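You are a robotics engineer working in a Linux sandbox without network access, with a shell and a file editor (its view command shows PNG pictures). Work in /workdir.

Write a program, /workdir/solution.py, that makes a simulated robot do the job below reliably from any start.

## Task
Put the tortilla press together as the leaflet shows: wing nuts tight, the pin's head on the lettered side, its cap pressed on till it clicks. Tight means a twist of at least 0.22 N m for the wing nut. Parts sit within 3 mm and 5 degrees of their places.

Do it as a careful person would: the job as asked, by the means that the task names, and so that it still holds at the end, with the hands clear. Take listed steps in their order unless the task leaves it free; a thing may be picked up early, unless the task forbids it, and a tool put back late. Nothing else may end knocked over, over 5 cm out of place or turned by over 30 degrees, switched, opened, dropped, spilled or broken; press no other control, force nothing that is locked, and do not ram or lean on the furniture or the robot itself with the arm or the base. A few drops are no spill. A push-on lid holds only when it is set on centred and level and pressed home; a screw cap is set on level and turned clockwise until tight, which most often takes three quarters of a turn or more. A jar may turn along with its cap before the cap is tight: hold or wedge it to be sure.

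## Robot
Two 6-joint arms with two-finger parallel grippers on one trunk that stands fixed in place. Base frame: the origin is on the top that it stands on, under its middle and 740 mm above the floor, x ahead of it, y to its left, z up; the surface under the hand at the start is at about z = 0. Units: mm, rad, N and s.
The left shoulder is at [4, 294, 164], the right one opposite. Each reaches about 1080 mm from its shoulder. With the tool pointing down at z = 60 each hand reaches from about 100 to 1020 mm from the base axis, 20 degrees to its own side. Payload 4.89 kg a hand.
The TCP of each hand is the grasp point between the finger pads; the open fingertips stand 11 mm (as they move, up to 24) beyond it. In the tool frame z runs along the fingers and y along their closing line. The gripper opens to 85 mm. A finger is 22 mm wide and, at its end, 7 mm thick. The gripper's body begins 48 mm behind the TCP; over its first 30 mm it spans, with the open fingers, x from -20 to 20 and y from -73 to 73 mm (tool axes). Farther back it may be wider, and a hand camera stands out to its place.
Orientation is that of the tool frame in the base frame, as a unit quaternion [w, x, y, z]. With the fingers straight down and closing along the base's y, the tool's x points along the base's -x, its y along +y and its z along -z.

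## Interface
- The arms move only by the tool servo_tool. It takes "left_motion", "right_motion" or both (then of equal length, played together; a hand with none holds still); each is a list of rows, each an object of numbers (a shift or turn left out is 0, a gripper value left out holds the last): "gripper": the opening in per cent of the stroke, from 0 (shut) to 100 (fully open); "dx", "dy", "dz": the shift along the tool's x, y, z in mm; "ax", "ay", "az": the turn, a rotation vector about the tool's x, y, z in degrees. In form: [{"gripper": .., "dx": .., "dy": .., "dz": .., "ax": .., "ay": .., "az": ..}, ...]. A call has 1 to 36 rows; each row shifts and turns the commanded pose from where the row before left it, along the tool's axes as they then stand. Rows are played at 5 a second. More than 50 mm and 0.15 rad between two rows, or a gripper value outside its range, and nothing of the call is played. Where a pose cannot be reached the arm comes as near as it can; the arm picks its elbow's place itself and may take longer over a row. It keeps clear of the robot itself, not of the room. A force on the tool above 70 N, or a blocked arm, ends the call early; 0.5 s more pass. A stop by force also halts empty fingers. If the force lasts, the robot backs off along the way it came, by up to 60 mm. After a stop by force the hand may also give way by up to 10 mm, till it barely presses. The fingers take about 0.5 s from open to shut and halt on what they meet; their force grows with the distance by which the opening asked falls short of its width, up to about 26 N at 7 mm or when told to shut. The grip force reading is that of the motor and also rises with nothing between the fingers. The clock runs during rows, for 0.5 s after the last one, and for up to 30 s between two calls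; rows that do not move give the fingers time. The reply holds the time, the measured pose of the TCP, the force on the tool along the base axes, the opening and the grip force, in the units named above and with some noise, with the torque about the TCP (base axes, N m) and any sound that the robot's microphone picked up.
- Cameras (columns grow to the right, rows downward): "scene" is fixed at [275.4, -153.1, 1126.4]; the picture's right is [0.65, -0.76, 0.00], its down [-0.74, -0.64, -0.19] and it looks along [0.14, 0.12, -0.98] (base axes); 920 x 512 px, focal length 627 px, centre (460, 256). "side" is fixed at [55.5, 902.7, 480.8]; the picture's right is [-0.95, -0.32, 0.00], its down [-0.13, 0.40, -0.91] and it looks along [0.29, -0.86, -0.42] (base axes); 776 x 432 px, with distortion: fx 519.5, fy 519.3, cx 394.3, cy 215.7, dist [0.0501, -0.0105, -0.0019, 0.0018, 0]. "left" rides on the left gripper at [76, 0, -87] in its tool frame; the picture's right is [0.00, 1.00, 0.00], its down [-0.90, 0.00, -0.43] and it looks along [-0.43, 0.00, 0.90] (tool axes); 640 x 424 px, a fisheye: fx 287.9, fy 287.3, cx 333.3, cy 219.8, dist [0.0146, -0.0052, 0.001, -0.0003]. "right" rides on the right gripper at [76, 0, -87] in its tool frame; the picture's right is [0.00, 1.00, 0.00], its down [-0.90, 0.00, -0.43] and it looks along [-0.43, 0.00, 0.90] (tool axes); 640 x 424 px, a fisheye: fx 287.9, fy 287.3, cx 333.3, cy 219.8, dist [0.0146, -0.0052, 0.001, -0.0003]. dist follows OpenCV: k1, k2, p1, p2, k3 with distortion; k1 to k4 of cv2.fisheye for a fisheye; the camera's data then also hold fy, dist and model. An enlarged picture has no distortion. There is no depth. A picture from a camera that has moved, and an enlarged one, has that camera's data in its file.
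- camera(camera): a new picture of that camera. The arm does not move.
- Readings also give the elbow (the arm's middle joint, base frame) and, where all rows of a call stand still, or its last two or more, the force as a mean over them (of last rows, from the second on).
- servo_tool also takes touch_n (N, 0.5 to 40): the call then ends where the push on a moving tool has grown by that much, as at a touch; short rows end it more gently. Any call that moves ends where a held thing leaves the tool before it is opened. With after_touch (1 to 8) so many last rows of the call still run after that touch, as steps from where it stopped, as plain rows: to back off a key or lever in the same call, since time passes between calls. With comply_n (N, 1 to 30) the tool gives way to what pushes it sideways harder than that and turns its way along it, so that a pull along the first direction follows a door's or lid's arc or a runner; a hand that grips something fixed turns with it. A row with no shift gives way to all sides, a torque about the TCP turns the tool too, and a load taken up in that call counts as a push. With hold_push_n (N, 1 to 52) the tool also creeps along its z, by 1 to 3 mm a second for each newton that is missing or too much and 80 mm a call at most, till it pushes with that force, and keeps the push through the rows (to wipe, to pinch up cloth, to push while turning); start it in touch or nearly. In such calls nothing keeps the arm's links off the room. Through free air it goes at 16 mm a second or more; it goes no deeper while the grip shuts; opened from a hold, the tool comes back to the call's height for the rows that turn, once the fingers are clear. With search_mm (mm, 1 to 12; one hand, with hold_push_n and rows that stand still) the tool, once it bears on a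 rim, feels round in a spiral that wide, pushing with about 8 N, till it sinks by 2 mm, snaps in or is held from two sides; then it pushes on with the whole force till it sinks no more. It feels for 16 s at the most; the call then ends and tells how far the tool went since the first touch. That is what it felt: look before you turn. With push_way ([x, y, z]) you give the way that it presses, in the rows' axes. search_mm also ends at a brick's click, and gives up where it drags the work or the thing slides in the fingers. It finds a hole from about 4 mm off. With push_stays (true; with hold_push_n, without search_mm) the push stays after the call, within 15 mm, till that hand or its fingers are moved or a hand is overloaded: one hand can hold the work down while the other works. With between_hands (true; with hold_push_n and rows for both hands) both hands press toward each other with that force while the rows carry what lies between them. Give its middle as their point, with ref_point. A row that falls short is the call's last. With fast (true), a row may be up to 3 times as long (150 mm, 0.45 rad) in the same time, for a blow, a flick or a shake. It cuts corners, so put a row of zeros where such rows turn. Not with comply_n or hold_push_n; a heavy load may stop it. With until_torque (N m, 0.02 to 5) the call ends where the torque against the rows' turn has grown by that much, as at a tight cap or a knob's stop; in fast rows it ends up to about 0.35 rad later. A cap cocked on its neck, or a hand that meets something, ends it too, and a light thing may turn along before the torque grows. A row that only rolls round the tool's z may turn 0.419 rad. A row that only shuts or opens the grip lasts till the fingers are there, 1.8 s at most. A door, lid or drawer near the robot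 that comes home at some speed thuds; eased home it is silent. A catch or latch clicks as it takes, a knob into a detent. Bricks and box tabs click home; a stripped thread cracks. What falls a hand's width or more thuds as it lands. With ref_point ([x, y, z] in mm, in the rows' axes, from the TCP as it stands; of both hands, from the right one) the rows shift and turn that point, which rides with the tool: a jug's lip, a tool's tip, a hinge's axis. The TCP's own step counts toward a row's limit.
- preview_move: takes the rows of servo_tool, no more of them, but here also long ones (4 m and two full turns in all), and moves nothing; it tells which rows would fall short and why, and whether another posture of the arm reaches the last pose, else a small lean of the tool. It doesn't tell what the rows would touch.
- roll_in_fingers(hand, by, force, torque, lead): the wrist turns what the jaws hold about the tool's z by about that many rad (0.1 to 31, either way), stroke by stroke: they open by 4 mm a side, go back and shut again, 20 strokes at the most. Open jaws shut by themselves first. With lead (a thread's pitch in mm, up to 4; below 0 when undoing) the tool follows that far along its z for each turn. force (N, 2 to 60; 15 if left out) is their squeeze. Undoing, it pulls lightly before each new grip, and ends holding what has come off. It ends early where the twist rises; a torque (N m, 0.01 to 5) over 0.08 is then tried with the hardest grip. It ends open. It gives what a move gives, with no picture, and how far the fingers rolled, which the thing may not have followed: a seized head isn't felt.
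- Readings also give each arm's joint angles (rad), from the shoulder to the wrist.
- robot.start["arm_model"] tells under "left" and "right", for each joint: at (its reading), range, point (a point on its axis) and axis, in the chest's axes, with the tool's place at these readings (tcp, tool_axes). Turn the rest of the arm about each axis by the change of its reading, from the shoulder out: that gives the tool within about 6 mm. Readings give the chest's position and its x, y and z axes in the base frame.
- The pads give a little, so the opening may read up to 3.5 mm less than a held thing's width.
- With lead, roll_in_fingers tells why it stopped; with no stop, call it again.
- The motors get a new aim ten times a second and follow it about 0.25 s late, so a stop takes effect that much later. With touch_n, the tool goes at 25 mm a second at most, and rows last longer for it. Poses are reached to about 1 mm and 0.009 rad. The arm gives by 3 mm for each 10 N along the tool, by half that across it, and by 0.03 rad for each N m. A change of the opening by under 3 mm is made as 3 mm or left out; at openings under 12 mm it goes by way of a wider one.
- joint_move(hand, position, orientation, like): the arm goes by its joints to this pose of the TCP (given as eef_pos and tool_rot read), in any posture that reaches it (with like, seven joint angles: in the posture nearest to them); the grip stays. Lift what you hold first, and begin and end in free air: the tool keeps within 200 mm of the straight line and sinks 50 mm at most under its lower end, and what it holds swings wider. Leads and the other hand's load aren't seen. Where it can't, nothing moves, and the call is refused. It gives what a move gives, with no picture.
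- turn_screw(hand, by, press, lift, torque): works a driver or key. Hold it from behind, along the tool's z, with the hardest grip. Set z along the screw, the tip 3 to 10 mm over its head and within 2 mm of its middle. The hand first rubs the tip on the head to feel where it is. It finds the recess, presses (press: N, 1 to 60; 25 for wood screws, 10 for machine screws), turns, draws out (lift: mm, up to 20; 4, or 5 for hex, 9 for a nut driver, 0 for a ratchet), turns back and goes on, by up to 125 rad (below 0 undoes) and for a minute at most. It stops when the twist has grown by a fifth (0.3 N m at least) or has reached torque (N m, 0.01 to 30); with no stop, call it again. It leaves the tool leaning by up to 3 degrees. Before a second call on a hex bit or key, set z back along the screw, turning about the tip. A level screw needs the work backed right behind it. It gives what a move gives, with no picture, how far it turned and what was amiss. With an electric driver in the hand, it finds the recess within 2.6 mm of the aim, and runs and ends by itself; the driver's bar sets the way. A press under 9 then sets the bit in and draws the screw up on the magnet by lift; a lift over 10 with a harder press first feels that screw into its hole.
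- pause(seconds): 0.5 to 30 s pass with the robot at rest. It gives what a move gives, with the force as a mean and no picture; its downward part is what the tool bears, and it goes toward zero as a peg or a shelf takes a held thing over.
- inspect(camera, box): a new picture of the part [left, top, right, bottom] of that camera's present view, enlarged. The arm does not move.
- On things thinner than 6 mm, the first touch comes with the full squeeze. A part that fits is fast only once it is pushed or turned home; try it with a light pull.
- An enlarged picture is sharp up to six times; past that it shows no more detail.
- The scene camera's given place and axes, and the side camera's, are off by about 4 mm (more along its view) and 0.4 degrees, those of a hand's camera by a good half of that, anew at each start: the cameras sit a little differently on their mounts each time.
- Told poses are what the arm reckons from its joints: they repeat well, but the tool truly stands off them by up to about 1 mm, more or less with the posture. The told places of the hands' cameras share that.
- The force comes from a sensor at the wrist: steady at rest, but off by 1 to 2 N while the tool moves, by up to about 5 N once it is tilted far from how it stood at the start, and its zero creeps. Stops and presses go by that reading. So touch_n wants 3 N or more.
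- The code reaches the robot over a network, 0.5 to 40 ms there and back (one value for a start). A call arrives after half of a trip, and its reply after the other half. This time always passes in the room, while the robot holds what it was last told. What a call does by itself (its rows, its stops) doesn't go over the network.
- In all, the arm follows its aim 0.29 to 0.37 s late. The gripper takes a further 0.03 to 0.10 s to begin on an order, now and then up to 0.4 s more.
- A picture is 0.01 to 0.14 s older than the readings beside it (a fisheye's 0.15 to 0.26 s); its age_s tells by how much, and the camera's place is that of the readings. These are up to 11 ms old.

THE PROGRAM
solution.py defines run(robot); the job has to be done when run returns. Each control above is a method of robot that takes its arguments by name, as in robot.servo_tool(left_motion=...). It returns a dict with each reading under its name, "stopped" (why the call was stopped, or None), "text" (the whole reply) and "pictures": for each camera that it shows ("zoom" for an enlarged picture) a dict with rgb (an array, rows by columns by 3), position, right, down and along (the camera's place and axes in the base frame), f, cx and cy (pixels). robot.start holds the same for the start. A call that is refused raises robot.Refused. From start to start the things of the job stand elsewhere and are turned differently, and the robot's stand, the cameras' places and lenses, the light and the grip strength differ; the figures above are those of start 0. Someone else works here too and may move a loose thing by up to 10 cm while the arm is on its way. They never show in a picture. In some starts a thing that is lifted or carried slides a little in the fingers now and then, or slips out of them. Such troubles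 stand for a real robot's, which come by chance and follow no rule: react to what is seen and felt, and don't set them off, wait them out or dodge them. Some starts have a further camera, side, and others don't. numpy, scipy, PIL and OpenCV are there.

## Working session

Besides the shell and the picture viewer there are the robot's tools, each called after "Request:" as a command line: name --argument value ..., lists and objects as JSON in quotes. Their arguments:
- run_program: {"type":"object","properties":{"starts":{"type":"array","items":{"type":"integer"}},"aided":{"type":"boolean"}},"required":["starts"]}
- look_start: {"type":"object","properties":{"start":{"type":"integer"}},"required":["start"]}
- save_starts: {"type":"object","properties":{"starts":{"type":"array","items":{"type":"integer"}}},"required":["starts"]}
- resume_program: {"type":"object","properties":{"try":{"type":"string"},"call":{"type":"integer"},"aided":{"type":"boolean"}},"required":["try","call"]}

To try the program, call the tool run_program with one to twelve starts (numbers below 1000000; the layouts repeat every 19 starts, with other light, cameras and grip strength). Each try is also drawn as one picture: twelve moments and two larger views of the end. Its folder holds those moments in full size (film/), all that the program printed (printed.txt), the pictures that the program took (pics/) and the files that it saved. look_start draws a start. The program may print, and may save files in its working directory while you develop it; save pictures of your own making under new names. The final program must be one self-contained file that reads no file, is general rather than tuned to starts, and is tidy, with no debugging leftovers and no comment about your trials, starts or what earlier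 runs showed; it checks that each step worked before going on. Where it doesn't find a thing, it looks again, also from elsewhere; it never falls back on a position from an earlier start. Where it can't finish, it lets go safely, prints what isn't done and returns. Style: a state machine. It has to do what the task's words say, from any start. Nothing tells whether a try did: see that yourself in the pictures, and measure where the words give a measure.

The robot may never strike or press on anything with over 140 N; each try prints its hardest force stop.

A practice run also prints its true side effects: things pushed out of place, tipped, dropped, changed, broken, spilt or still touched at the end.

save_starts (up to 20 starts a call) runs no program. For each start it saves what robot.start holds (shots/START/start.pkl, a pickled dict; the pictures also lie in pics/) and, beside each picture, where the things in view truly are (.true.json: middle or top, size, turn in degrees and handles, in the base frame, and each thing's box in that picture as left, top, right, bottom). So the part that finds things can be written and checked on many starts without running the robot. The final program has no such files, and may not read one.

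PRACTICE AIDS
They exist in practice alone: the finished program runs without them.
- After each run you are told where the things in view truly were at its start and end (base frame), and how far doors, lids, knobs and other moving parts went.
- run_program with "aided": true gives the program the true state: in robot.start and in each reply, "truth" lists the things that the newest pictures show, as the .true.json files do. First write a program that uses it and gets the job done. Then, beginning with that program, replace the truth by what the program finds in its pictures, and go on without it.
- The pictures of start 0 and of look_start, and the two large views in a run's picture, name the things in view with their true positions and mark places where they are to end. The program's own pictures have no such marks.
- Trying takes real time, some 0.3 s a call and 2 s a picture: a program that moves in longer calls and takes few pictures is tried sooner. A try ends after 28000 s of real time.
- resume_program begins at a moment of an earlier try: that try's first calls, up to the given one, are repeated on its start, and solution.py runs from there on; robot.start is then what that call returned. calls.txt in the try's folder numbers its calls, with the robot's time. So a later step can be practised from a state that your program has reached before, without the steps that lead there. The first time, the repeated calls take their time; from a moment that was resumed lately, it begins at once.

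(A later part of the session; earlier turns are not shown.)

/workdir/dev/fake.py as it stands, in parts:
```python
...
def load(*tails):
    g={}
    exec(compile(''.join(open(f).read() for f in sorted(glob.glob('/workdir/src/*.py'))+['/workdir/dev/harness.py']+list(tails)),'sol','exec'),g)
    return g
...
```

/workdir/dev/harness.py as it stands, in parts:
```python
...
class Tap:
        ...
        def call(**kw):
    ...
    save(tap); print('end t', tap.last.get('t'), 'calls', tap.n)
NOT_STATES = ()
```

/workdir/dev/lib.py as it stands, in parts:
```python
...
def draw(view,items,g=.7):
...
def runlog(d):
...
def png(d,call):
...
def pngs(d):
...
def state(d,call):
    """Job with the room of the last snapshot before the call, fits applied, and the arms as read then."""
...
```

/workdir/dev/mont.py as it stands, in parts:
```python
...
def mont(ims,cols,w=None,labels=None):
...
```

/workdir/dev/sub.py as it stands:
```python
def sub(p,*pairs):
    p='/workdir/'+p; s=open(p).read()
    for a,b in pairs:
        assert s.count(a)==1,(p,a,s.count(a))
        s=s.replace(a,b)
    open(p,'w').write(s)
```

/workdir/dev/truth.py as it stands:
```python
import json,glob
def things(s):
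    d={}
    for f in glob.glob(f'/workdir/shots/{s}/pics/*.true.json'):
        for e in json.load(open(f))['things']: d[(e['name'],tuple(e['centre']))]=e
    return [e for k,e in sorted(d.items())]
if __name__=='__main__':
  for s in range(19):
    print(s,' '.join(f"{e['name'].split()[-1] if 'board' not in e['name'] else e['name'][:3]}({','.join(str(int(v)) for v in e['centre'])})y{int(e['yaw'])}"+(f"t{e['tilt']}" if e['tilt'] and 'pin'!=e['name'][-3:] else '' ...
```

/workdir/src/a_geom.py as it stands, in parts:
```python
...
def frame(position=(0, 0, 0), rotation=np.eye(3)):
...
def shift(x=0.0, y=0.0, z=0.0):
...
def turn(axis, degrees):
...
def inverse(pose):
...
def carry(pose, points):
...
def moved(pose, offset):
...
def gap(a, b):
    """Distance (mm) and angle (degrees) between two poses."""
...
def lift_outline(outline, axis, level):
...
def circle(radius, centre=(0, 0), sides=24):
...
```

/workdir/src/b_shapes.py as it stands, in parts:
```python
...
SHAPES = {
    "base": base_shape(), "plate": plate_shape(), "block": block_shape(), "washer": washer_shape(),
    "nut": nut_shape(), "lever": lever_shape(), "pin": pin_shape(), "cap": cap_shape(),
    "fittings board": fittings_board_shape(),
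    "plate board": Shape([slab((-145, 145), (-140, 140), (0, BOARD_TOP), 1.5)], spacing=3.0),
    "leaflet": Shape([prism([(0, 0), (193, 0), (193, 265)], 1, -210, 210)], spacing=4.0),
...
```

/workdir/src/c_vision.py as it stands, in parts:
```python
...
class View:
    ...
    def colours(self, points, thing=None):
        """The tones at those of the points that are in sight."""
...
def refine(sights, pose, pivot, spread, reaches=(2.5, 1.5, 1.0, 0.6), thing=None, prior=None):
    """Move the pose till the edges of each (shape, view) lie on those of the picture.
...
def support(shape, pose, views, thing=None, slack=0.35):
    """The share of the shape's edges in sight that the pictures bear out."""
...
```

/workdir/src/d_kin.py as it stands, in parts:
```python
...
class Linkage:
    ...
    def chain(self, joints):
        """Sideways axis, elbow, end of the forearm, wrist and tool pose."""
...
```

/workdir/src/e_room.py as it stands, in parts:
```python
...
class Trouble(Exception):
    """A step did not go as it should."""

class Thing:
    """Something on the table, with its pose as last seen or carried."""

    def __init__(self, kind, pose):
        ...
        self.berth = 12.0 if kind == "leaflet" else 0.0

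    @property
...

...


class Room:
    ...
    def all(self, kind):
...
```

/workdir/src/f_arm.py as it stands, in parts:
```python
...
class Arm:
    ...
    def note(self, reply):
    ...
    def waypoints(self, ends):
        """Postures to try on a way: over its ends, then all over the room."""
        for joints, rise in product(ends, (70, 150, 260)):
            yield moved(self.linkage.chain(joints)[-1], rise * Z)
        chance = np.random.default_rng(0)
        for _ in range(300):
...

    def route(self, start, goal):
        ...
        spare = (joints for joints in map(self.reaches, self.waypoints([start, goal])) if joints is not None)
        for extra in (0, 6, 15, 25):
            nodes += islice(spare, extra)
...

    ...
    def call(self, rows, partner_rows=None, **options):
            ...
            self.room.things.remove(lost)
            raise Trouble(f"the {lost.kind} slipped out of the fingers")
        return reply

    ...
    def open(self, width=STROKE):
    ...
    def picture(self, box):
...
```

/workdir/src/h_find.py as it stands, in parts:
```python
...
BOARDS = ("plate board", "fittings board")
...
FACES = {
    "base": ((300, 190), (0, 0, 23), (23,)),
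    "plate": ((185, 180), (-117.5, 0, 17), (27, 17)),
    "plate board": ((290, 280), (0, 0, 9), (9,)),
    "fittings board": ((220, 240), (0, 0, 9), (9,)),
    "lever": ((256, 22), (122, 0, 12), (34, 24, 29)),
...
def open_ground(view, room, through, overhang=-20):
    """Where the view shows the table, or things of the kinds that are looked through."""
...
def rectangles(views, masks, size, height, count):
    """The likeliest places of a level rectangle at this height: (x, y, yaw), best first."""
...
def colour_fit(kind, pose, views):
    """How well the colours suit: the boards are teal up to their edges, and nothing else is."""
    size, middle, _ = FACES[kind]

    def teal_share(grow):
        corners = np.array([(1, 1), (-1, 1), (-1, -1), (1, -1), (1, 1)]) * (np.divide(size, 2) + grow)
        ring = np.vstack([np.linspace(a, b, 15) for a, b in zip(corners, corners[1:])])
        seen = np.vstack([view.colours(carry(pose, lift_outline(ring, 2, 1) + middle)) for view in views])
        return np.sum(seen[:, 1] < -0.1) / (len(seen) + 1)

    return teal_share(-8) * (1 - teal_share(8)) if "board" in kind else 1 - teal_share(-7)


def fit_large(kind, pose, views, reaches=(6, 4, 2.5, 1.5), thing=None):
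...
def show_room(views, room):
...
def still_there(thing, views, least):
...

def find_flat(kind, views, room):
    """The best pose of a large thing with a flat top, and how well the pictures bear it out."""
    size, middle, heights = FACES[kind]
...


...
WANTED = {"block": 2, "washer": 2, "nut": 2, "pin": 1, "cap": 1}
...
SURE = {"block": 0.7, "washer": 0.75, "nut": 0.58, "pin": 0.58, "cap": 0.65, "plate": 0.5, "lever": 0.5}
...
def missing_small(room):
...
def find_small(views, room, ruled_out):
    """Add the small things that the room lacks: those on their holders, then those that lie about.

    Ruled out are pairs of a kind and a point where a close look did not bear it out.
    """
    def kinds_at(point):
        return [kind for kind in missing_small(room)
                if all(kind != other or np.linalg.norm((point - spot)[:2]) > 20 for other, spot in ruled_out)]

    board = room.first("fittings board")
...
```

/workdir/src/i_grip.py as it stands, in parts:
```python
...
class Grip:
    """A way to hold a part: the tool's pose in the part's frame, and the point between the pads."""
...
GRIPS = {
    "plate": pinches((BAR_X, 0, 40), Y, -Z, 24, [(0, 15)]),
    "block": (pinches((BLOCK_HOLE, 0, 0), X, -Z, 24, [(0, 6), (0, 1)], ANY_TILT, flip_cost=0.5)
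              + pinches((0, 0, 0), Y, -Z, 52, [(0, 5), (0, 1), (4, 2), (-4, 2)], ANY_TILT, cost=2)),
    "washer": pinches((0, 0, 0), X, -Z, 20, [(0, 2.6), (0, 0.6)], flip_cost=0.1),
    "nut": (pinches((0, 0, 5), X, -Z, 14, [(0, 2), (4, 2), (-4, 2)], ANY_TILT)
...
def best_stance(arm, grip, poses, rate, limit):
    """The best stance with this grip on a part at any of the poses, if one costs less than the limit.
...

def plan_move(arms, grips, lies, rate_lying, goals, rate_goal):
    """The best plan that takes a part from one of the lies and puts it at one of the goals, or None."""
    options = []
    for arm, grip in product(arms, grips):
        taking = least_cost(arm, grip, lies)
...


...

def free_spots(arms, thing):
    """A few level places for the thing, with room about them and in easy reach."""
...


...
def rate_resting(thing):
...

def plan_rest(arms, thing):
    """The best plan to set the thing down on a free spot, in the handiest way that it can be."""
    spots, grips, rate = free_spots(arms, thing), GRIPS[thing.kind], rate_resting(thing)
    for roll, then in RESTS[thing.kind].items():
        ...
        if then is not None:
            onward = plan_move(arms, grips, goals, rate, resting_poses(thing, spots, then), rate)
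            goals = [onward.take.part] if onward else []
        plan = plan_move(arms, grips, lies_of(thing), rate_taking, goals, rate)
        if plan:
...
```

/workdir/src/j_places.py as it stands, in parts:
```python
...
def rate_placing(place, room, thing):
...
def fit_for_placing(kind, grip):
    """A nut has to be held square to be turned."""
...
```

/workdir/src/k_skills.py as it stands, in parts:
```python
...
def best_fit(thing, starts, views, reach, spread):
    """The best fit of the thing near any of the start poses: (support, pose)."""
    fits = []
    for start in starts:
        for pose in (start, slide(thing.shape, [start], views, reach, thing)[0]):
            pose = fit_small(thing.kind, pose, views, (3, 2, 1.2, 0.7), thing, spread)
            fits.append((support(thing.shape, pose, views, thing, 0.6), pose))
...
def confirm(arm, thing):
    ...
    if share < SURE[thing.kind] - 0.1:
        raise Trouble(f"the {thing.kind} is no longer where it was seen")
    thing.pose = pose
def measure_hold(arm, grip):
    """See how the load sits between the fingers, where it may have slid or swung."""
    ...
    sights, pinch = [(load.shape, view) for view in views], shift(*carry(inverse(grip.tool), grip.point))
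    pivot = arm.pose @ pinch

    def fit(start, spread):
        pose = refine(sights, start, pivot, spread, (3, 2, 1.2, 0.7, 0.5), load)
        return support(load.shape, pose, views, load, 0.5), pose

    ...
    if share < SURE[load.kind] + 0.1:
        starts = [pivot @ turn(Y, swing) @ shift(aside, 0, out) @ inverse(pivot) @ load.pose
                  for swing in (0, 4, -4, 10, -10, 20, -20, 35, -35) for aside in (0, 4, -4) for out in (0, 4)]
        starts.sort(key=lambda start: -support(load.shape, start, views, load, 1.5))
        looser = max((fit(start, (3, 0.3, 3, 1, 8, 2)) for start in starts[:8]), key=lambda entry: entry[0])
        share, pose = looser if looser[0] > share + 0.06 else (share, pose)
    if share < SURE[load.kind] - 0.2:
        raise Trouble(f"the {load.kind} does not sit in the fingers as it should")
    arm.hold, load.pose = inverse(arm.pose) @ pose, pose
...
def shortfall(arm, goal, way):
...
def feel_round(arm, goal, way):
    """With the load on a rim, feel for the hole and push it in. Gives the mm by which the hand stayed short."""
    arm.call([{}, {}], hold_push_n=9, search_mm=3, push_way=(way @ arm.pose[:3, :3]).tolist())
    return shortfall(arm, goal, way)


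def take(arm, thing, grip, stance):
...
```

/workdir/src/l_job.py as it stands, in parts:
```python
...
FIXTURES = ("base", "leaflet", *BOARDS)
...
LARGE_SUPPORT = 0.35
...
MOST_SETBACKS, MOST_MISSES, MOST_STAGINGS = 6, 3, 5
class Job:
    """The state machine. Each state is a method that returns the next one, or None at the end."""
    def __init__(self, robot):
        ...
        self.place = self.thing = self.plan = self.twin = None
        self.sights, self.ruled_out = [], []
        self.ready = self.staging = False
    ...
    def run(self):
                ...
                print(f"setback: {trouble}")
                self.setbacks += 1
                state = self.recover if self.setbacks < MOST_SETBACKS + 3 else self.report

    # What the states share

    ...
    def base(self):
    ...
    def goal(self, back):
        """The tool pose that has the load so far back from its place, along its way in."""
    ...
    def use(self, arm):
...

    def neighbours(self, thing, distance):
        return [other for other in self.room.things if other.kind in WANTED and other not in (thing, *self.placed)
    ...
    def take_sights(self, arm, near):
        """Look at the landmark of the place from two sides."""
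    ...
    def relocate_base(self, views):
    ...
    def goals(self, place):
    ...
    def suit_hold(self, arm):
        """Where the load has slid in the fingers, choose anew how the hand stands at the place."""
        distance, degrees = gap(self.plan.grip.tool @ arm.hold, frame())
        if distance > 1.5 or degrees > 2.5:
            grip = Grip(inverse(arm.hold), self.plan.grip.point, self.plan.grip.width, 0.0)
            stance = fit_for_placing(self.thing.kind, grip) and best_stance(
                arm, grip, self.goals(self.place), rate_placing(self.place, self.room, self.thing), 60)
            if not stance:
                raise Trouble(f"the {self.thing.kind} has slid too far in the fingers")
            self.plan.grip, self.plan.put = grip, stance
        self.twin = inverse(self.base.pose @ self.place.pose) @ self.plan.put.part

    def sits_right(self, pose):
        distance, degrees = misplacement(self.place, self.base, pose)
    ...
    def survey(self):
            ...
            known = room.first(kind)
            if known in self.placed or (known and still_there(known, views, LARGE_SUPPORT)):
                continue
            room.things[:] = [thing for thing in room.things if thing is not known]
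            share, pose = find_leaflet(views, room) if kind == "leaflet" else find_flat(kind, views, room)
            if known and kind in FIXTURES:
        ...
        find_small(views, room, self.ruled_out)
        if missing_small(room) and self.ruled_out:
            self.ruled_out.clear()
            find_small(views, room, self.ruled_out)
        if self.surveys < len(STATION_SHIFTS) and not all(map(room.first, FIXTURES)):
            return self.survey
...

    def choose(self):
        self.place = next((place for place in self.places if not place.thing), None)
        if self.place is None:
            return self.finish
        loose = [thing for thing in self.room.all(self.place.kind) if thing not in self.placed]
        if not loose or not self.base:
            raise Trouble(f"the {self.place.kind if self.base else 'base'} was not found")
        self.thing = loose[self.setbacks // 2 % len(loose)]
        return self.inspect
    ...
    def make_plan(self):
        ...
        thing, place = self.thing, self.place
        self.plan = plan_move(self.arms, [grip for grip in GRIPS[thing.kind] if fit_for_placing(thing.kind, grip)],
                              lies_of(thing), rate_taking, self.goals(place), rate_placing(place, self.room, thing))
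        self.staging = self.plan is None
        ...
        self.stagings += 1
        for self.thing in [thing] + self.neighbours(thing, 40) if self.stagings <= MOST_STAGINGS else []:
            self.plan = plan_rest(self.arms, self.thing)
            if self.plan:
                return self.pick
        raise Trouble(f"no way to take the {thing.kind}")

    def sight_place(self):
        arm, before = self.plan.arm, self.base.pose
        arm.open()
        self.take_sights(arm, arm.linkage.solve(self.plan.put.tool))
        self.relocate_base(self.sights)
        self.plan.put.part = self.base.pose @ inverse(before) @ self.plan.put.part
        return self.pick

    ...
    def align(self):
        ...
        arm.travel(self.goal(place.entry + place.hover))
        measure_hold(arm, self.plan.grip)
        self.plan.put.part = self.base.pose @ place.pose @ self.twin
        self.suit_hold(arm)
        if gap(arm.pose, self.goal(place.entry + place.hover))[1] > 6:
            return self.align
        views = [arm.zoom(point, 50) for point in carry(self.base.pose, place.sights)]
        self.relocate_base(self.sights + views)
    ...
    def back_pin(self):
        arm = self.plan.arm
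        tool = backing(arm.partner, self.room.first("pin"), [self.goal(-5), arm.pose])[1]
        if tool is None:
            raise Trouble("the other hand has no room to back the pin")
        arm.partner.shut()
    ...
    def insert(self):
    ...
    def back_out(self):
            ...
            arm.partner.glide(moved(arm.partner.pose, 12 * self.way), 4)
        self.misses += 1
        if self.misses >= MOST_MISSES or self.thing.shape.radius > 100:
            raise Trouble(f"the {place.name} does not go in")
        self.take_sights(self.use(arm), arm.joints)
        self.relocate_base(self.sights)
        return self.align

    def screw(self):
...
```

```bash
cd /workdir && python3 dev/calls.py 018_start12 458 476 | cut -c1-230; python3 dev/show.py 018_start12 445,447,460,461,462,477,479; cat runs/018_start12/pics/$(ls runs/018_start12/pics | grep zoom.json | head -1)
```

```text
459 l 19 cmd [-100.01  478.65   28.11] got [-99.5 478.5  28.7] at [195.0, 140.4, 113.0] 176 F [0.3, -0.4, -0.4] 22.1 []  
463 l 4 cmd [ 4.39 -0.21 -0.79] got [ 4.1  0.1 -1.1] at [199.1, 140.5, 111.9] 176 F [-0.2, -0.3, -0.7] 22.1 []  
464 l 7 cmd [ 0.27 -0.1   0.41] got [ 0.5 -0.7  0.6] at [199.6, 139.8, 112.5] 176 F [-0.1, -0.2, -1.0] 22.1 []  
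465 l 7 cmd [-0.11  0.42 -0.04] got [-0.2  0.5 -0.4] at [199.4, 140.3, 112.1] 176 F [0.0, -0.4, -0.6] 22.1 []  
466 l 7 cmd [0.04 0.05 0.26] got [ 0.1 -0.3  0.5] at [199.5, 140.0, 112.6] 176 F [0.0, -0.5, -0.9] 22.1 []  
467 l 7 cmd [-0.03  0.27 -0.12] got [-0.2  0.8 -0.4] at [199.3, 140.8, 112.2] 176 F [-0.2, -0.4, -0.7] 22.1 []  
468 l 7 cmd [ 0.12 -0.33  0.18] got [ 0.4 -0.1  0.5] at [199.7, 140.7, 112.7] 176 F [0.1, -0.5, -0.8] 22.1 []  
469 l 7 cmd [-0.18 -0.25 -0.19] got [-0.4 -0.6 -0.6] at [199.3, 140.1, 112.1] 176 F [0.2, -0.3, -0.9] 22.1 []  
470 l 36 cmd [52.93 -3.73  0.01] got [ 2.9 -0.1 -0.9] at [202.2, 140.0, 111.2] 176 F [0.0, -0.3, -0.5] 22.1 ['touch_']  STOP
471 l 4 cmd [-0.5   0.04 -0.  ] got [ 0.1 -0.2  1.2] at [202.3, 139.8, 112.4] 176 F [0.1, -0.1, -0.7] 22.1 []  
472 l 2 cmd [0. 0. 0.] got [78.3 -5.8 -0.6] at [280.6, 134.0, 111.8] 176 F [-0.7, -0.1, 0.3] 22.1 ['hold_p', 'search', 'push_w']  STOP
473 l 2 cmd [0. 0. 0.] got [ 0.  -0.1 -0.1] at [280.6, 133.9, 111.7] 176 F [0.1, -0.4, -0.1] 30.7 [] [36.470588235294116] 
474 l 8 cmd [-0.08 -1.   44.99] got [ 0.  -0.6 45.3] at [280.6, 133.3, 157.0] 176 F [0.1, -0.1, -0.6] 30.7 []  
475 l 2 cmd [0. 0. 0.] got [ 0.   0.  -0.1] at [280.6, 133.3, 156.9] 176 F [-0.3, -0.2, -0.6] 85.2 [] [100.0] 
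476 l 5 cmd [-72.51   0.96  12.75] got [-72.9   1.2  12.3] at [207.7, 134.5, 169.2] -180 F [0.6, -0.4, -0.5] 85.2 []  
{"position": [270.4, 419.1, 538.1], "right": [0.0007, 1.0, -0.0009], "down": [0.9018, -0.0002, 0.432], "along": [0.432, -0.0011, -0.9018], "f": 1016.7, "cx": 323.2, "cy": 51.6, "age_s": 0.167}
```

View /workdir/my/a.png

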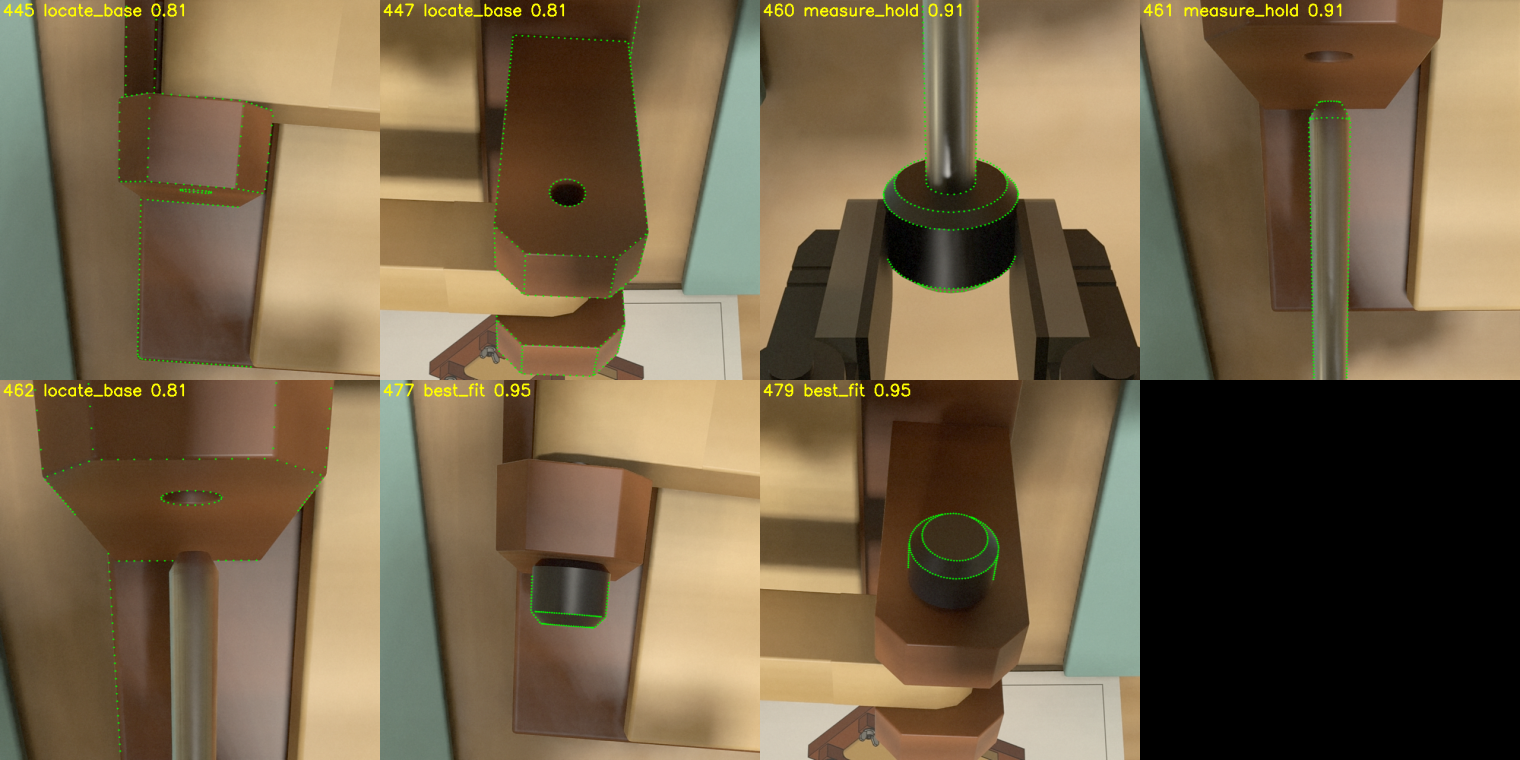

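```bash
cd /workdir/dev && cat >> lib.py <<'E'
def view_at(d,n,job=None):
    D=runlog(d) if isinstance(d,str) else d; d=D['dir']
    snap=[e['snap'] for e in D['log'] if e['what']=='snap'][0]
    c=[c for c in D['calls'] if c[0]==n][0]; h=c[2]['camera']
    class R: start={**D['start'],**snap['start']}
    job=Job(R); r=[c[3] for c in D['calls'] if c[0]<=n and c[1]=='servo_tool'][-1]
    for a,m in zip(job.arms,snap['mounts']): a.mount=m; a.note(r)
    arm=job.arms[h=='right']; j=json.load(open(pngs(d)[n][:-3]+'json')); pic=dict(j,rgb=png(d,n))
    R.inspect=staticmethod(lambda **k: dict(pictures=dict(zoom=pic)))
    return arm.picture(c[2]['box'])
def survey_calls(d):
    cs=[c[0] for c in runlog(d)['calls'] if c[1]=='inspect' and list(c[2]['box'])==[203,0,463,258]]
    return [cs[i:i+5] for i in range(0,len(cs),5)]
E
cat > t22.py <<'E'
from lib import *
d='018_start4'; D=runlog(d); views=[view_at(D,n) for n in survey_calls(d)[0]]
job=state(d,30); room=job.room; room.things[:]=[t for t in room.things if t.kind in('base','plate','plate board')]
kind='fittings board'
size, middle, heights = FACES[kind]
show_room(views, room)
masks = [open_ground(view, room, BOARDS, 40) for view in views]
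for x, y, yaw in rectangles(views, masks, size, 9, 8):
    for flip in (0,180):
        pose = fit_large(kind, shift(x, y, 9) @ turn(Z, yaw + flip) @ shift(*np.negative(middle)), views)
        print(round(x),round(y),yaw,flip,pose[:2,3],round(support(SHAPES[kind], pose, views, slack=1.5),2), round(colour_fit(kind, pose, views),2))
cv2.imwrite('/workdir/my/a.png',mont([draw(v,[(t.shape,t.pose,t) for t in room.things]) for v in views],3,500))
E
python3 t22.py
```

```text
330 -242 90.0 0 [ 329.13 -241.24] 0.49 0.99
330 -242 90.0 180 [ 329.15 -241.32] 0.68 0.99
328 -241 84.0 0 [ 329.13 -241.24] 0.49 0.99
328 -241 84.0 180 [ 329.15 -241.32] 0.68 0.99
370 411 88.0 0 [364.75 411.13] 0.91 0.79
370 411 88.0 180 [364.52 414.38] 0.96 0.79
320 -240 90.0 0 [ 319.31 -241.16] 0.25 0.58
320 -240 90.0 180 [ 322.7  -241.25] 0.38 0.87
368 345 88.0 0 [362.88 345.06] 0.7 0.92
368 345 88.0 180 [363.19 344.7 ] 0.59 0.93
328 -240 96.0 0 [ 329.13 -241.24] 0.49 0.99
328 -240 96.0 180 [ 329.16 -241.32] 0.68 0.99
338 -240 84.0 0 [ 330.39 -241.22] 0.46 0.99
338 -240 84.0 180 [ 329.18 -241.31] 0.68 0.99
374 414 94.0 0 [364.51 414.4 ] 0.9 0.79
374 414 94.0 180 [364.52 414.38] 0.96 0.79
```

```bash
cd /workdir/dev && cat > t22.py <<'E'
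from lib import *
d='017_start6'; D=runlog(d); sc=survey_calls(d)[3]; views=[view_at(D,n) for n in sc]
job=state(d,sc[0]); room=job.room; room.things[:]=[t for t in room.things if t.kind in FIXTURES or t in job.placed]
kind='lever'
size, middle, heights = FACES[kind]
show_room(views, room)
masks = [open_ground(view, room, BOARDS, 40) for view in views]; out=[]
for h in heights:
  for x, y, yaw in rectangles(views, masks, size, h, 5):
    for flip in (0,180):
        pose = fit_large(kind, shift(x, y, h) @ turn(Z, yaw + flip) @ shift(*np.negative(middle)), views)
        out.append((round(support(SHAPES[kind], pose, views, slack=1.5),2), round(colour_fit(kind, pose, views),2),h,round(x),round(y),yaw,flip,pose))
out.sort(key=lambda o:-o[0]*o[1])
for o in out[:10]: print(o[:-1])
print(room.right,room.front)
cv2.imwrite('/workdir/my/a.png',mont([draw(v,[(SHAPES[kind],out[0][-1])]) for v in views[3:]],2,640))
E
python3 t22.py
```

```text
(np.float64(0.69), np.float64(1.0), 24, 454, 574, np.float64(2.0), 0)
(np.float64(0.69), np.float64(1.0), 24, 454, 574, np.float64(2.0), 180)
(np.float64(0.68), np.float64(1.0), 34, 448, 572, np.float64(2.0), 0)
(np.float64(0.67), np.float64(1.0), 34, 448, 572, np.float64(2.0), 180)
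(np.float64(0.64), np.float64(1.0), 29, 452, 572, np.float64(2.0), 0)
(np.float64(0.61), np.float64(1.0), 34, 228, 334, np.float64(90.0), 180)
(np.float64(0.61), np.float64(1.0), 29, 452, 572, np.float64(2.0), 180)
(np.float64(0.6), np.float64(1.0), 34, 228, 334, np.float64(90.0), 0)
(np.float64(0.56), np.float64(1.0), 34, 230, 344, np.float64(90.0), 0)
(np.float64(0.55), np.float64(1.0), 34, 230, 344, np.float64(90.0), 180)
-640.0 700.0
```

View /workdir/my/a.png

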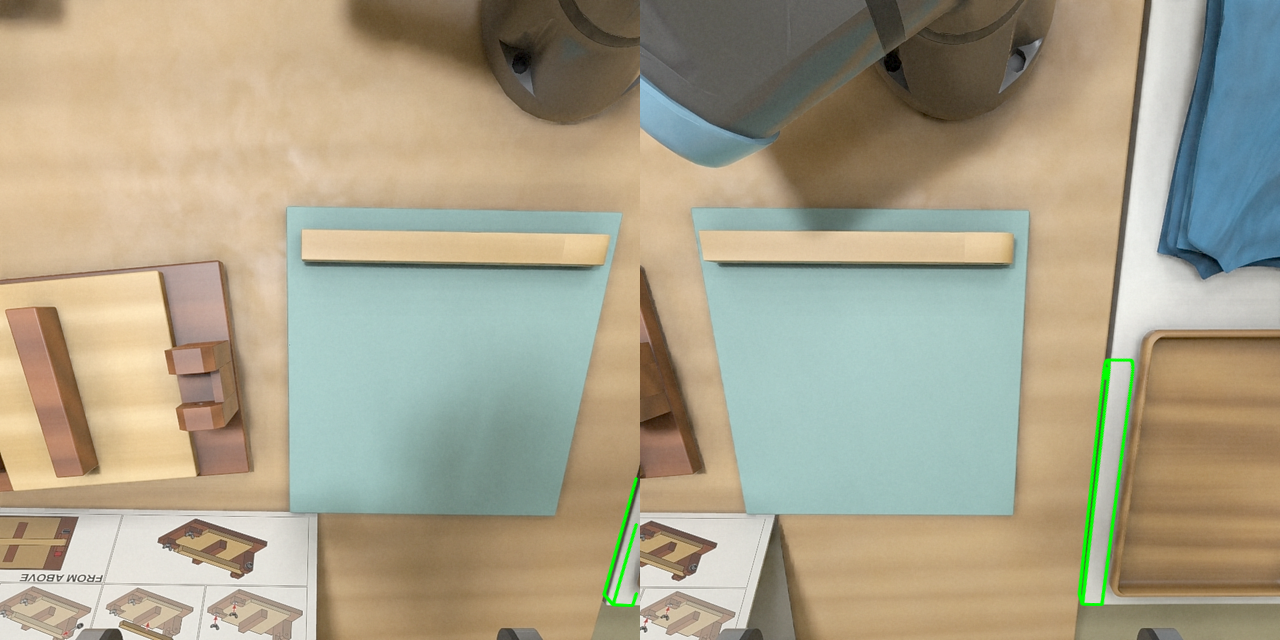

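```bash
cd /workdir/dev && cat par.sh; cat > t23.py <<'E'
from lib import *
import lib
def true_start(d,name):
    import re
    s=int(d.split('start')[1])%19
    return np.array([e['centre'] for e in things(s) if e['name']==name][0])
def cands(kind,views,room,zs):
    size, middle, heights = FACES[kind]; shape=SHAPES[kind]
    show_room(views, room)
    masks = [open_ground(view, room, BOARDS, 40) for view in views]; out=[]
    for h in heights:
      for x, y, yaw in rectangles(views, masks, size, h, 5):
        p=shift(x, y, h) @ turn(Z, yaw) @ shift(*np.negative(middle)); row=[]
        for z in zs:
            pose=refine([(shape, view) for view in views], p, p @ shift(*shape.centre), (8,8,z,2,z*.3+.2,4), (6,4,2.5,1.5))
            row.append(support(shape, pose, views, slack=1.5)*colour_fit(kind, pose, views))
        pts=carry(pose,np.column_stack([np.linspace(10,240,20),np.zeros(20),np.full(20,12)]))
        col=np.vstack([v.colours(pts) for v in views])
        out.append((row,carry(pose,shape.centre),np.median(col,0) if len(col) else np.zeros(3)))
    return out
for d in sys.argv[1:]:
    D=runlog(d)
    for k,sc in enumerate(survey_calls(d)[:4]):
        views=[view_at(D,n) for n in sc]; job=state(d,max(sc[0],28)); room=job.room
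        if any(t.kind=='lever' for t in job.placed): continue
        room.things[:]=[t for t in room.things if t.kind in FIXTURES+('plate',) or t in job.placed]
        T=true_start(d,'press lever'); C=cands('lever',views,room,(.3,3))
        good=[c for c in C if np.linalg.norm((c[1]-T)[:2])<10]; bad=[c for c in C if np.linalg.norm((c[1]-T)[:2])>40]
        g=max(good,key=lambda c:c[0][1]) if good else None; b=max(bad,key=lambda c:c[0][1]) if bad else None
        print(d,k,'true',g and (np.round(g[0],2),g[2]),'false',b and (np.round(b[0],2),b[1].round(),b[2]),flush=True)
E
(python3 t23.py 017_start0 018_start2 018_start4 018_start5 > /tmp/a.txt 2>&1 &  python3 t23.py 017_start6 018_start8 018_start11 018_start12 > /tmp/b.txt 2>&1; wait); cat /tmp/a.txt /tmp/b.txt | sed 's/array//g'
```

```text
#!/bin/bash
export OMP_NUM_THREADS=1 OPENBLAS_NUM_THREADS=1; cd /workdir/dev
python3 $1 ${2:-0,1,2,3,4,5,6,7,8} > /tmp/a.txt 2>&1 &  python3 $1 ${3:-9,10,11,12,13,14,15,16,18} > /tmp/b.txt 2>&1; wait; cat /tmp/a.txt /tmp/b.txt
017_start0 0 true (([0.82, 0.88]), ([5.06, 0.22, 0.3 ], dtype=float32)) false (([0.07, 0.1 ]), ([ 358., -343.,   -0.]), ([ 4.98, -0.38,  0.04], dtype=float32))
017_start0 1 true (([0.92, 0.95]), ([5.13, 0.22, 0.3 ], dtype=float32)) false (([0.68, 0.68]), ([493., 624.,  25.]), ([ 5.18, -0.02,  0.05], dtype=float32))
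017_start0 2 true (([0.94, 0.94]), ([5.  , 0.23, 0.33], dtype=float32)) false (([0.75, 0.73]), ([247., 375.,  26.]), ([4.99, 0.23, 0.33], dtype=float32))
017_start0 3 true (([0.69, 0.73]), ([5.09, 0.22, 0.29], dtype=float32)) false (([0.34, 0.36]), ([209., 626.,  27.]), ([ 5.27, -0.03,  0.03], dtype=float32))
018_start2 0 true (([0.78, 0.87]), ([5.08, 0.25, 0.26], dtype=float32)) false (([0.08, 0.11]), ([403., 529.,  25.]), ([ 4.82, -0.36, -0.01], dtype=float32))
018_start2 1 true None false (([0.64, 0.67]), ([493., 621.,  25.]), ([ 5.13, -0.02, -0.02], dtype=float32))
018_start4 0 true (([0.76, 0.92]), ([5.16, 0.34, 0.35], dtype=float32)) false (([0.16, 0.19]), ([455., 610.,   9.]), ([4.86, 0.32, 0.31], dtype=float32))
018_start4 1 true (([0.83, 0.82]), ([5.22, 0.34, 0.35], dtype=float32)) false (([0.09, 0.13]), ([ 332., -325.,   29.]), ([ 4.92, -0.28,  0.08], dtype=float32))
018_start5 0 true (([0.84, 0.95]), ([4.91, 0.38, 0.37], dtype=float32)) false (([0.03, 0.62]), ([397., 513.,  -6.]), ([0., 0., 0.]))
017_start6 0 true (([0.57, 0.64]), ([5.16, 0.25, 0.29], dtype=float32)) false (([0.69, 0.69]), ([444., 571.,  24.]), ([5.13, 0.01, 0.05], dtype=float32))
017_start6 1 true (([0.62, 0.57]), ([5.17, 0.26, 0.3 ], dtype=float32)) false (([0.5 , 0.44]), ([450., 580.,  14.]), ([5.16, 0.02, 0.05], dtype=float32))
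017_start6 2 true (([0.96, 0.97]), ([5.15, 0.27, 0.33], dtype=float32)) false (([0.06, 0.18]), ([ 323., -398.,   -4.]), ([ 4.57, -0.32,  0.05], dtype=float32))
017_start6 3 true (([0.57, 0.63]), ([5.18, 0.26, 0.3 ], dtype=float32)) false (([0.68, 0.68]), ([443., 570.,  26.]), ([5.16, 0.01, 0.05], dtype=float32))
018_start8 0 true (([0.63, 0.64]), ([5.37, 0.2 , 0.29], dtype=float32)) false (([0.42, 0.45]), ([446., 529.,  14.]), ([5.24, 0.02, 0.08], dtype=float32))
018_start8 1 true (([0.59, 0.6 ]), ([5.35, 0.18, 0.27], dtype=float32)) false (([0.45, 0.45]), ([453., 527.,  12.]), ([5.38, 0.01, 0.07], dtype=float32))
018_start8 2 true (([0.71, 0.76]), ([5.39, 0.18, 0.3 ], dtype=float32)) false (([0.12, 0.15]), ([359., 517.,  22.]), ([5.32, 0.02, 0.07], dtype=float32))
018_start8 3 true (([0.8 , 0.83]), ([5.38, 0.18, 0.29], dtype=float32)) false (([0.42, 0.45]), ([447., 530.,  13.]), ([5.27, 0.02, 0.08], dtype=float32))
018_start11 0 true (([0.82, 0.92]), ([5.22, 0.33, 0.39], dtype=float32)) false (([0.63, 0.63]), ([196., 623.,  17.]), ([5.32, 0.07, 0.09], dtype=float32))
018_start12 0 true (([0.89, 0.9 ]), ([5.02, 0.32, 0.41], dtype=float32)) false (([0.05, 0.74]), ([334., 472.,  -5.]), ([0., 0., 0.]))
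```

```bash
cd /workdir && python3 - <<'E'
import sys; sys.path.insert(0,'dev')
from sub import sub
sub('src/h_find.py',
('''    """How well the colours suit: the boards are teal up to their edges, and nothing else is."""
    size, middle, _ = FACES[kind]

    def teal_share(grow):
        corners = np.array([(1, 1), (-1, 1), (-1, -1), (1, -1), (1, 1)]) * (np.divide(size, 2) + grow)
        ring = np.vstack([np.linspace(a, b, 15) for a, b in zip(corners, corners[1:])])
        seen = np.vstack([view.colours(carry(pose, lift_outline(ring, 2, 1) + middle)) for view in views])
        return np.sum(seen[:, 1] < -0.1) / (len(seen) + 1)

    return teal_share(-8) * (1 - teal_share(8)) if "board" in kind else 1 - teal_share(-7)
''','''    """How well the colours suit: the boards are teal up to their edges, the parts are wooden."""
    size, middle, _ = FACES[kind]

    def shares(grow):
        corners = np.array([(1, 1), (-1, 1), (-1, -1), (1, -1), (1, 1)]) * (np.divide(size, 2) + grow)
        ring = np.vstack([np.linspace(a, b, 15) for a, b in zip(corners, corners[1:])])
        seen = np.vstack([view.colours(carry(pose, lift_outline(ring, 2, 1) + middle)) for view in views])
        return np.sum([seen[:, 1] < -0.1, seen[:, 1] + seen[:, 2] > 0.27], 1) / (len(seen) + 1)

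    teal, wooden = shares(-7)
    return teal * (1 - shares(8)[0]) if kind in BOARDS else wooden
'''),
('''def find_flat(kind, views, room):
    """The best pose of a large thing with a flat top, and how well the pictures bear it out."""''',
'''def allowed(kind, point, ruled_out):
    """Ruled out are pairs of a kind and a point where a close look did not bear it out."""
    return all(kind != other or np.linalg.norm((point - spot)[:2]) > 20 for other, spot in ruled_out)


def find_flat(kind, views, room, ruled_out):
    """The best pose of a large thing with a flat top, and how well the pictures bear it out."""'''),
('''    fits = []
    for height in heights:
        for x, y, yaw in rectangles(views, masks, size, height, 5):
            for flip''','''    fits, loose = [(0.0, frame())], [thing for thing in room.things if thing.kind not in BOARDS]
    for height in heights:
        for x, y, yaw in rectangles(views, masks, size, height, 5):
            if not allowed(kind, np.array([x, y, 0]), ruled_out) or (kind in BOARDS and room.height((x, y), loose)):
                continue
            for flip'''),
('''    """Add the small things that the room lacks: those on their holders, then those that lie about.

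    Ruled out are pairs of a kind and a point where a close look did not bear it out.
    """
    def kinds_at(point):
        return [kind for kind in missing_small(room)
                if all(kind != other or np.linalg.norm((point - spot)[:2]) > 20 for other, spot in ruled_out)]
''','''    """Add the small things that the room lacks: those on their holders, then those that lie about."""
    def kinds_at(point):
        return [kind for kind in missing_small(room) if allowed(kind, point, ruled_out)]
'''))
sub('src/e_room.py',('''class Thing:''','''class Mishap(Trouble):
    """A thing has been moved or has slipped, through no fault of the plan."""


class Thing:'''))
sub('src/f_arm.py',('raise Trouble(f"the {lost.kind} slipped','raise Mishap(f"the {lost.kind} slipped'),
('''        """Postures to try on a way: over its ends, then all over the room."""
        for joints, rise in product(ends, (70, 150, 260)):
            yield moved(self.linkage.chain(joints)[-1], rise * Z)
''','''        """Postures to try on a way: over its ends, beside them, then all over the room."""
        for offset in [rise * Z for rise in (70, 150, 260)] + [(*aside, 25) for aside in circle(110, sides=6)]:
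            for joints in ends:
                yield moved(self.linkage.chain(joints)[-1], offset)
'''),
('for extra in (0, 6, 15, 25):','for extra in (0, 6, 15, 15, 25):'))
sub('src/k_skills.py',
('raise Trouble(f"the {thing.kind} is no longer','raise Mishap(f"the {thing.kind} is no longer'),
('raise Trouble(f"the {load.kind} does not sit','raise Mishap(f"the {load.kind} does not sit'),
('''        pose = refine(sights, start, pivot, spread, (3, 2, 1.2, 0.7, 0.5), load)
''','''        pose = refine(sights, start, pivot, spread, (3, 2, 1.2, 0.7, 0.5), load, load.pose)
'''),
('''        starts = [pivot @ turn(Y, swing) @ shift(aside, 0, out) @ inverse(pivot) @ load.pose
                  for swing in (0, 4, -4, 10, -10, 20, -20, 35, -35) for aside in (0, 4, -4) for out in (0, 4)]
''','''        starts = [pivot @ turn(Y, swing) @ shift(aside, 0, out) @ turn(X, roll) @ inverse(pivot) @ load.pose
                  for swing in (0, 4, -4, 10, -10, 20, -20, 35, -35) for aside in (0, 4, -4) for out in (0, 4)
                  for roll in ((0, 10, -10) if round_sided else (0,))]
'''),
('''        looser = max((fit(start, (3, 0.3, 3, 1, 8, 2)) for start in starts[:8]), key=lambda entry: entry[0])
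''','''        spread = (3, 0.3, 3, 8, 12, 8) if round_sided else (4, 0.3, 4, 1, 12, 2)
        looser = max((fit(start, spread) for start in starts[:10]), key=lambda entry: entry[0])
'''),
('''    pivot = arm.pose @ pinch
''','''    pivot, round_sided = arm.pose @ pinch, load.kind in ("washer", "nut", "cap")
'''),
('''    if share < SURE[load.kind] - 0.2:
''','''    if share < SURE[load.kind] - 0.2 or abs(arm.width - arm.held_width) > 3:
'''),
('''    """With the load on a rim, feel for the hole and push it in. Gives the mm by which the hand stayed short."""
    arm.call([{}, {}], hold_push_n=9, search_mm=3, push_way=(way @ arm.pose[:3, :3]).tolist())
    return shortfall(arm, goal, way)
''','''    """With the load on a rim, feel for the hole and push it in. Gives the mm by which the hand stayed short."""
    arm.call([{}, {}], hold_push_n=9, search_mm=3, push_way=(way @ arm.pose[:3, :3]).tolist())
    astray = np.linalg.norm(np.cross(goal[:3, 3] - arm.pose[:3, 3], way))
    return shortfall(arm, goal, way) if astray < 4.5 and abs(arm.width - arm.held_width) < 1.5 else np.inf
'''),
('> 5.5\n','> 5\n'))
sub('src/i_grip.py',
('''def plan_move(arms, grips, lies, rate_lying, goals, rate_goal):
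    """The best plan that takes a part from one of the lies and puts it at one of the goals, or None."""
    options = []
    for arm, grip in product(arms, grips):''','''def plan_move(holds, lies, rate_lying, goals, rate_goal):
    """The best plan that takes a part from one of the lies to one of the goals, or None.

    The holds to choose from are pairs of an arm and a grip.
    """
    options = []
    for arm, grip in holds:'''),
('''def free_spots(arms, thing):''','''def free_spots(arms, thing):'''),
('''def plan_rest(arms, thing):''','''def plan_rest(arms, holds, thing):'''),
('spots, grips, rate = free_spots(arms, thing), GRIPS[thing.kind], rate_resting(thing)','spots, rate = free_spots(arms, thing), rate_resting(thing)'),
('plan_move(arms, grips, goals,','plan_move(holds, goals,'),
('plan_move(arms, grips, lies_of','plan_move(holds, lies_of'))
sub('src/l_job.py',
('self.sights, self.ruled_out = [], []','self.sights, self.ruled_out, self.spurned = [], [], []'),
('''                self.setbacks += 1
                state = self.recover''','''                self.setbacks += 1
                if self.plan and not isinstance(trouble, Mishap):
                    self.spurned.append((self.plan.arm, self.plan.grip))
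                state = self.recover'''),
('''    def neighbours(self''','''    def holds(self, thing):
        """The pairs of an arm and a grip for the thing, less those that have led to trouble."""
        return [hold for hold in product(self.arms, GRIPS[thing.kind]) if hold not in self.spurned]

    def neighbours(self'''),
('''        self.plan = plan_move(self.arms, [grip for grip in GRIPS[thing.kind] if fit_for_placing(thing.kind, grip)],
''','''        self.plan = plan_move([hold for hold in self.holds(thing) if fit_for_placing(thing.kind, hold[1])],
'''),
('''        for self.thing in [thing] + self.neighbours(thing, 40) if self.stagings <= MOST_STAGINGS else []:
            self.plan = plan_rest(self.arms, self.thing)
            if self.plan:
                return self.pick
''','''        for other in [thing] + self.neighbours(thing, 40) if self.stagings <= MOST_STAGINGS else []:
            self.plan = plan_rest(self.arms, self.holds(other), other)
            if self.plan:
                self.thing = other
                return self.pick
        self.spurned.clear()
'''),
('''        distance, degrees = gap(self.plan.grip.tool @ arm.hold, frame())
        if distance > 1.5 or degrees > 2.5:
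            grip = Grip(inverse(arm.hold), self.plan.grip.point, self.plan.grip.width, 0.0)
            stance = fit_for_placing(self.thing.kind, grip) and best_stance(
                arm, grip, self.goals(self.place), rate_placing(self.place, self.room, self.thing), 60)
            if not stance:
                raise Trouble(f"the {self.thing.kind} has slid too far in the fingers")
            self.plan.grip, self.plan.put = grip, stance
        self.twin = inverse(self.base.pose @ self.place.pose) @ self.plan.put.part
''','''        plan, kind = self.plan, self.thing.kind
        distance, degrees = gap(inverse(plan.put.part) @ plan.put.tool @ arm.hold, frame())
        if distance > 1.5 or degrees > 2.5:
            grip = Grip(inverse(arm.hold), plan.grip.point, plan.grip.width, 0.0)
            worth_retaking = kind == "washer" and degrees > 6 and self.setbacks < 2
            stance = fit_for_placing(kind, grip) and not worth_retaking and best_stance(
                arm, grip, self.goals(self.place), rate_placing(self.place, self.room, self.thing), 60)
            if not stance:
                raise Mishap(f"the {kind} has slid too far in the fingers")
            plan.put, self.twin = stance, inverse(self.base.pose @ self.place.pose) @ stance.part
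'''),
('''        arm, before = self.plan.arm, self.base.pose
        arm.open()
''','''        arm = self.plan.arm
        self.twin = inverse(self.base.pose @ self.place.pose) @ self.plan.put.part
        arm.open()
'''),
('''        self.plan.put.part = self.base.pose @ inverse(before) @ self.plan.put.part
''',''),
('''        measure_hold(arm, self.plan.grip)
        self.plan.put.part = self.base.pose @ place.pose @ self.twin
        self.suit_hold(arm)
        if gap(arm.pose, self.goal(place.entry + place.hover))[1] > 6:
            return self.align
''','''        measure_hold(arm, self.plan.grip)
        self.suit_hold(arm)
        if gap(arm.pose, self.goal(place.entry + place.hover))[1] > 6:
            self.count_miss()
            return self.align
'''),
('''        self.misses += 1
        if self.misses >= MOST_MISSES or self.thing.shape.radius > 100:
            raise Trouble(f"the {place.name} does not go in")
        self.take_sights(self.use(arm), arm.joints)
        self.relocate_base(self.sights)
        return self.align
''','''        self.count_miss()
        if self.thing.kind in WANTED:
            self.take_sights(self.use(arm), arm.joints)
            self.relocate_base(self.sights)
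        return self.align
'''),
('''    def sits_right(self''','''    def count_miss(self):
        self.misses += 1
        if self.misses >= MOST_MISSES:
            raise Trouble(f"the {self.place.name} does not go in")

    def sits_right(self'''),
('''    def choose(self):
''','''    def choose(self):
        self.plan = None
'''),
('''        self.ruled_out.clear()
        return self.choose''','''        self.ruled_out, self.spurned = [], []
        return self.choose'''),
('''            if known in self.placed or (known and still_there(known, views, LARGE_SUPPORT)):
''','''            if known in self.placed or (known and allowed(kind, known.middle, self.ruled_out)
                                        and still_there(known, views, LARGE_SUPPORT)):
'''),
('find_flat(kind, views, room)','find_flat(kind, views, room, self.ruled_out)'),
('''        if not loose or not self.base:
''','''        if not loose or not self.base:
            self.ruled_out.clear()
'''),
('''        if missing_small(room) and self.ruled_out:
            self.ruled_out.clear()
            find_small(views, room, self.ruled_out)
''','''        find_small(views, room, [])
'''))
sub('dev/harness.py',("NOT_STATES = ()","NOT_STATES = ('count_miss',)"))
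E
sed -n '/    def survey/,/    def inspect/p' src/l_job.py
```

```text
    def survey(self):
        room, views = self.room, []
        for arm in self.arms[::-1]:
            self.use(arm).open()
            for y in STATIONS[arm.name]:
                station = moved(upright((346, y, 450)), STATION_SHIFTS[self.surveys % len(STATION_SHIFTS)])
                arm.travel(station if arm.reaches(station) is not None else upright((346, y, 450)))
                views.append(arm.picture((203, 0, 463, 258)))
        self.surveys += 1
        small = [thing for thing in room.things if thing.kind in WANTED and thing not in self.placed + [self.thing]]
        room.things[:] = [thing for thing in room.things if thing in self.placed or thing.kind in LARGE]
        for kind in LARGE:
            known = room.first(kind)
            if known in self.placed or (known and allowed(kind, known.middle, self.ruled_out)
                                        and still_there(known, views, LARGE_SUPPORT)):
                continue
            room.things[:] = [thing for thing in room.things if thing is not known]
            share, pose = find_leaflet(views, room) if kind == "leaflet" else find_flat(kind, views, room, self.ruled_out)
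            if known and kind in FIXTURES:
                room.things.append(known)
                if share > LARGE_SUPPORT and kind == "base":
                    self.move_base(pose)
                elif share > LARGE_SUPPORT:
                    known.pose = pose
            elif share > LARGE_SUPPORT:
                room.things.append(Thing(kind, pose))
        show_room(views, room)
        room.things += [Thing(thing.kind, thing.pose) for thing in small
                        if still_there(thing, views, 0.75 * SURE[thing.kind])]
        find_small(views, room, self.ruled_out)
        find_small(views, room, [])
        if self.surveys < len(STATION_SHIFTS) and not all(map(room.first, FIXTURES)):
            return self.survey
        return self.choose

    # Bringing a part to the press

    def choose(self):
        self.plan = None
        self.place = next((place for place in self.places if not place.thing), None)
        if self.place is None:
            return self.finish
        loose = [thing for thing in self.room.all(self.place.kind) if thing not in self.placed]
        if not loose or not self.base:
            self.ruled_out.clear()
            raise Trouble(f"the {self.place.kind if self.base else 'base'} was not found")
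        self.thing = loose[self.setbacks // 2 % len(loose)]
        return self.inspect

    def inspect(self):
```

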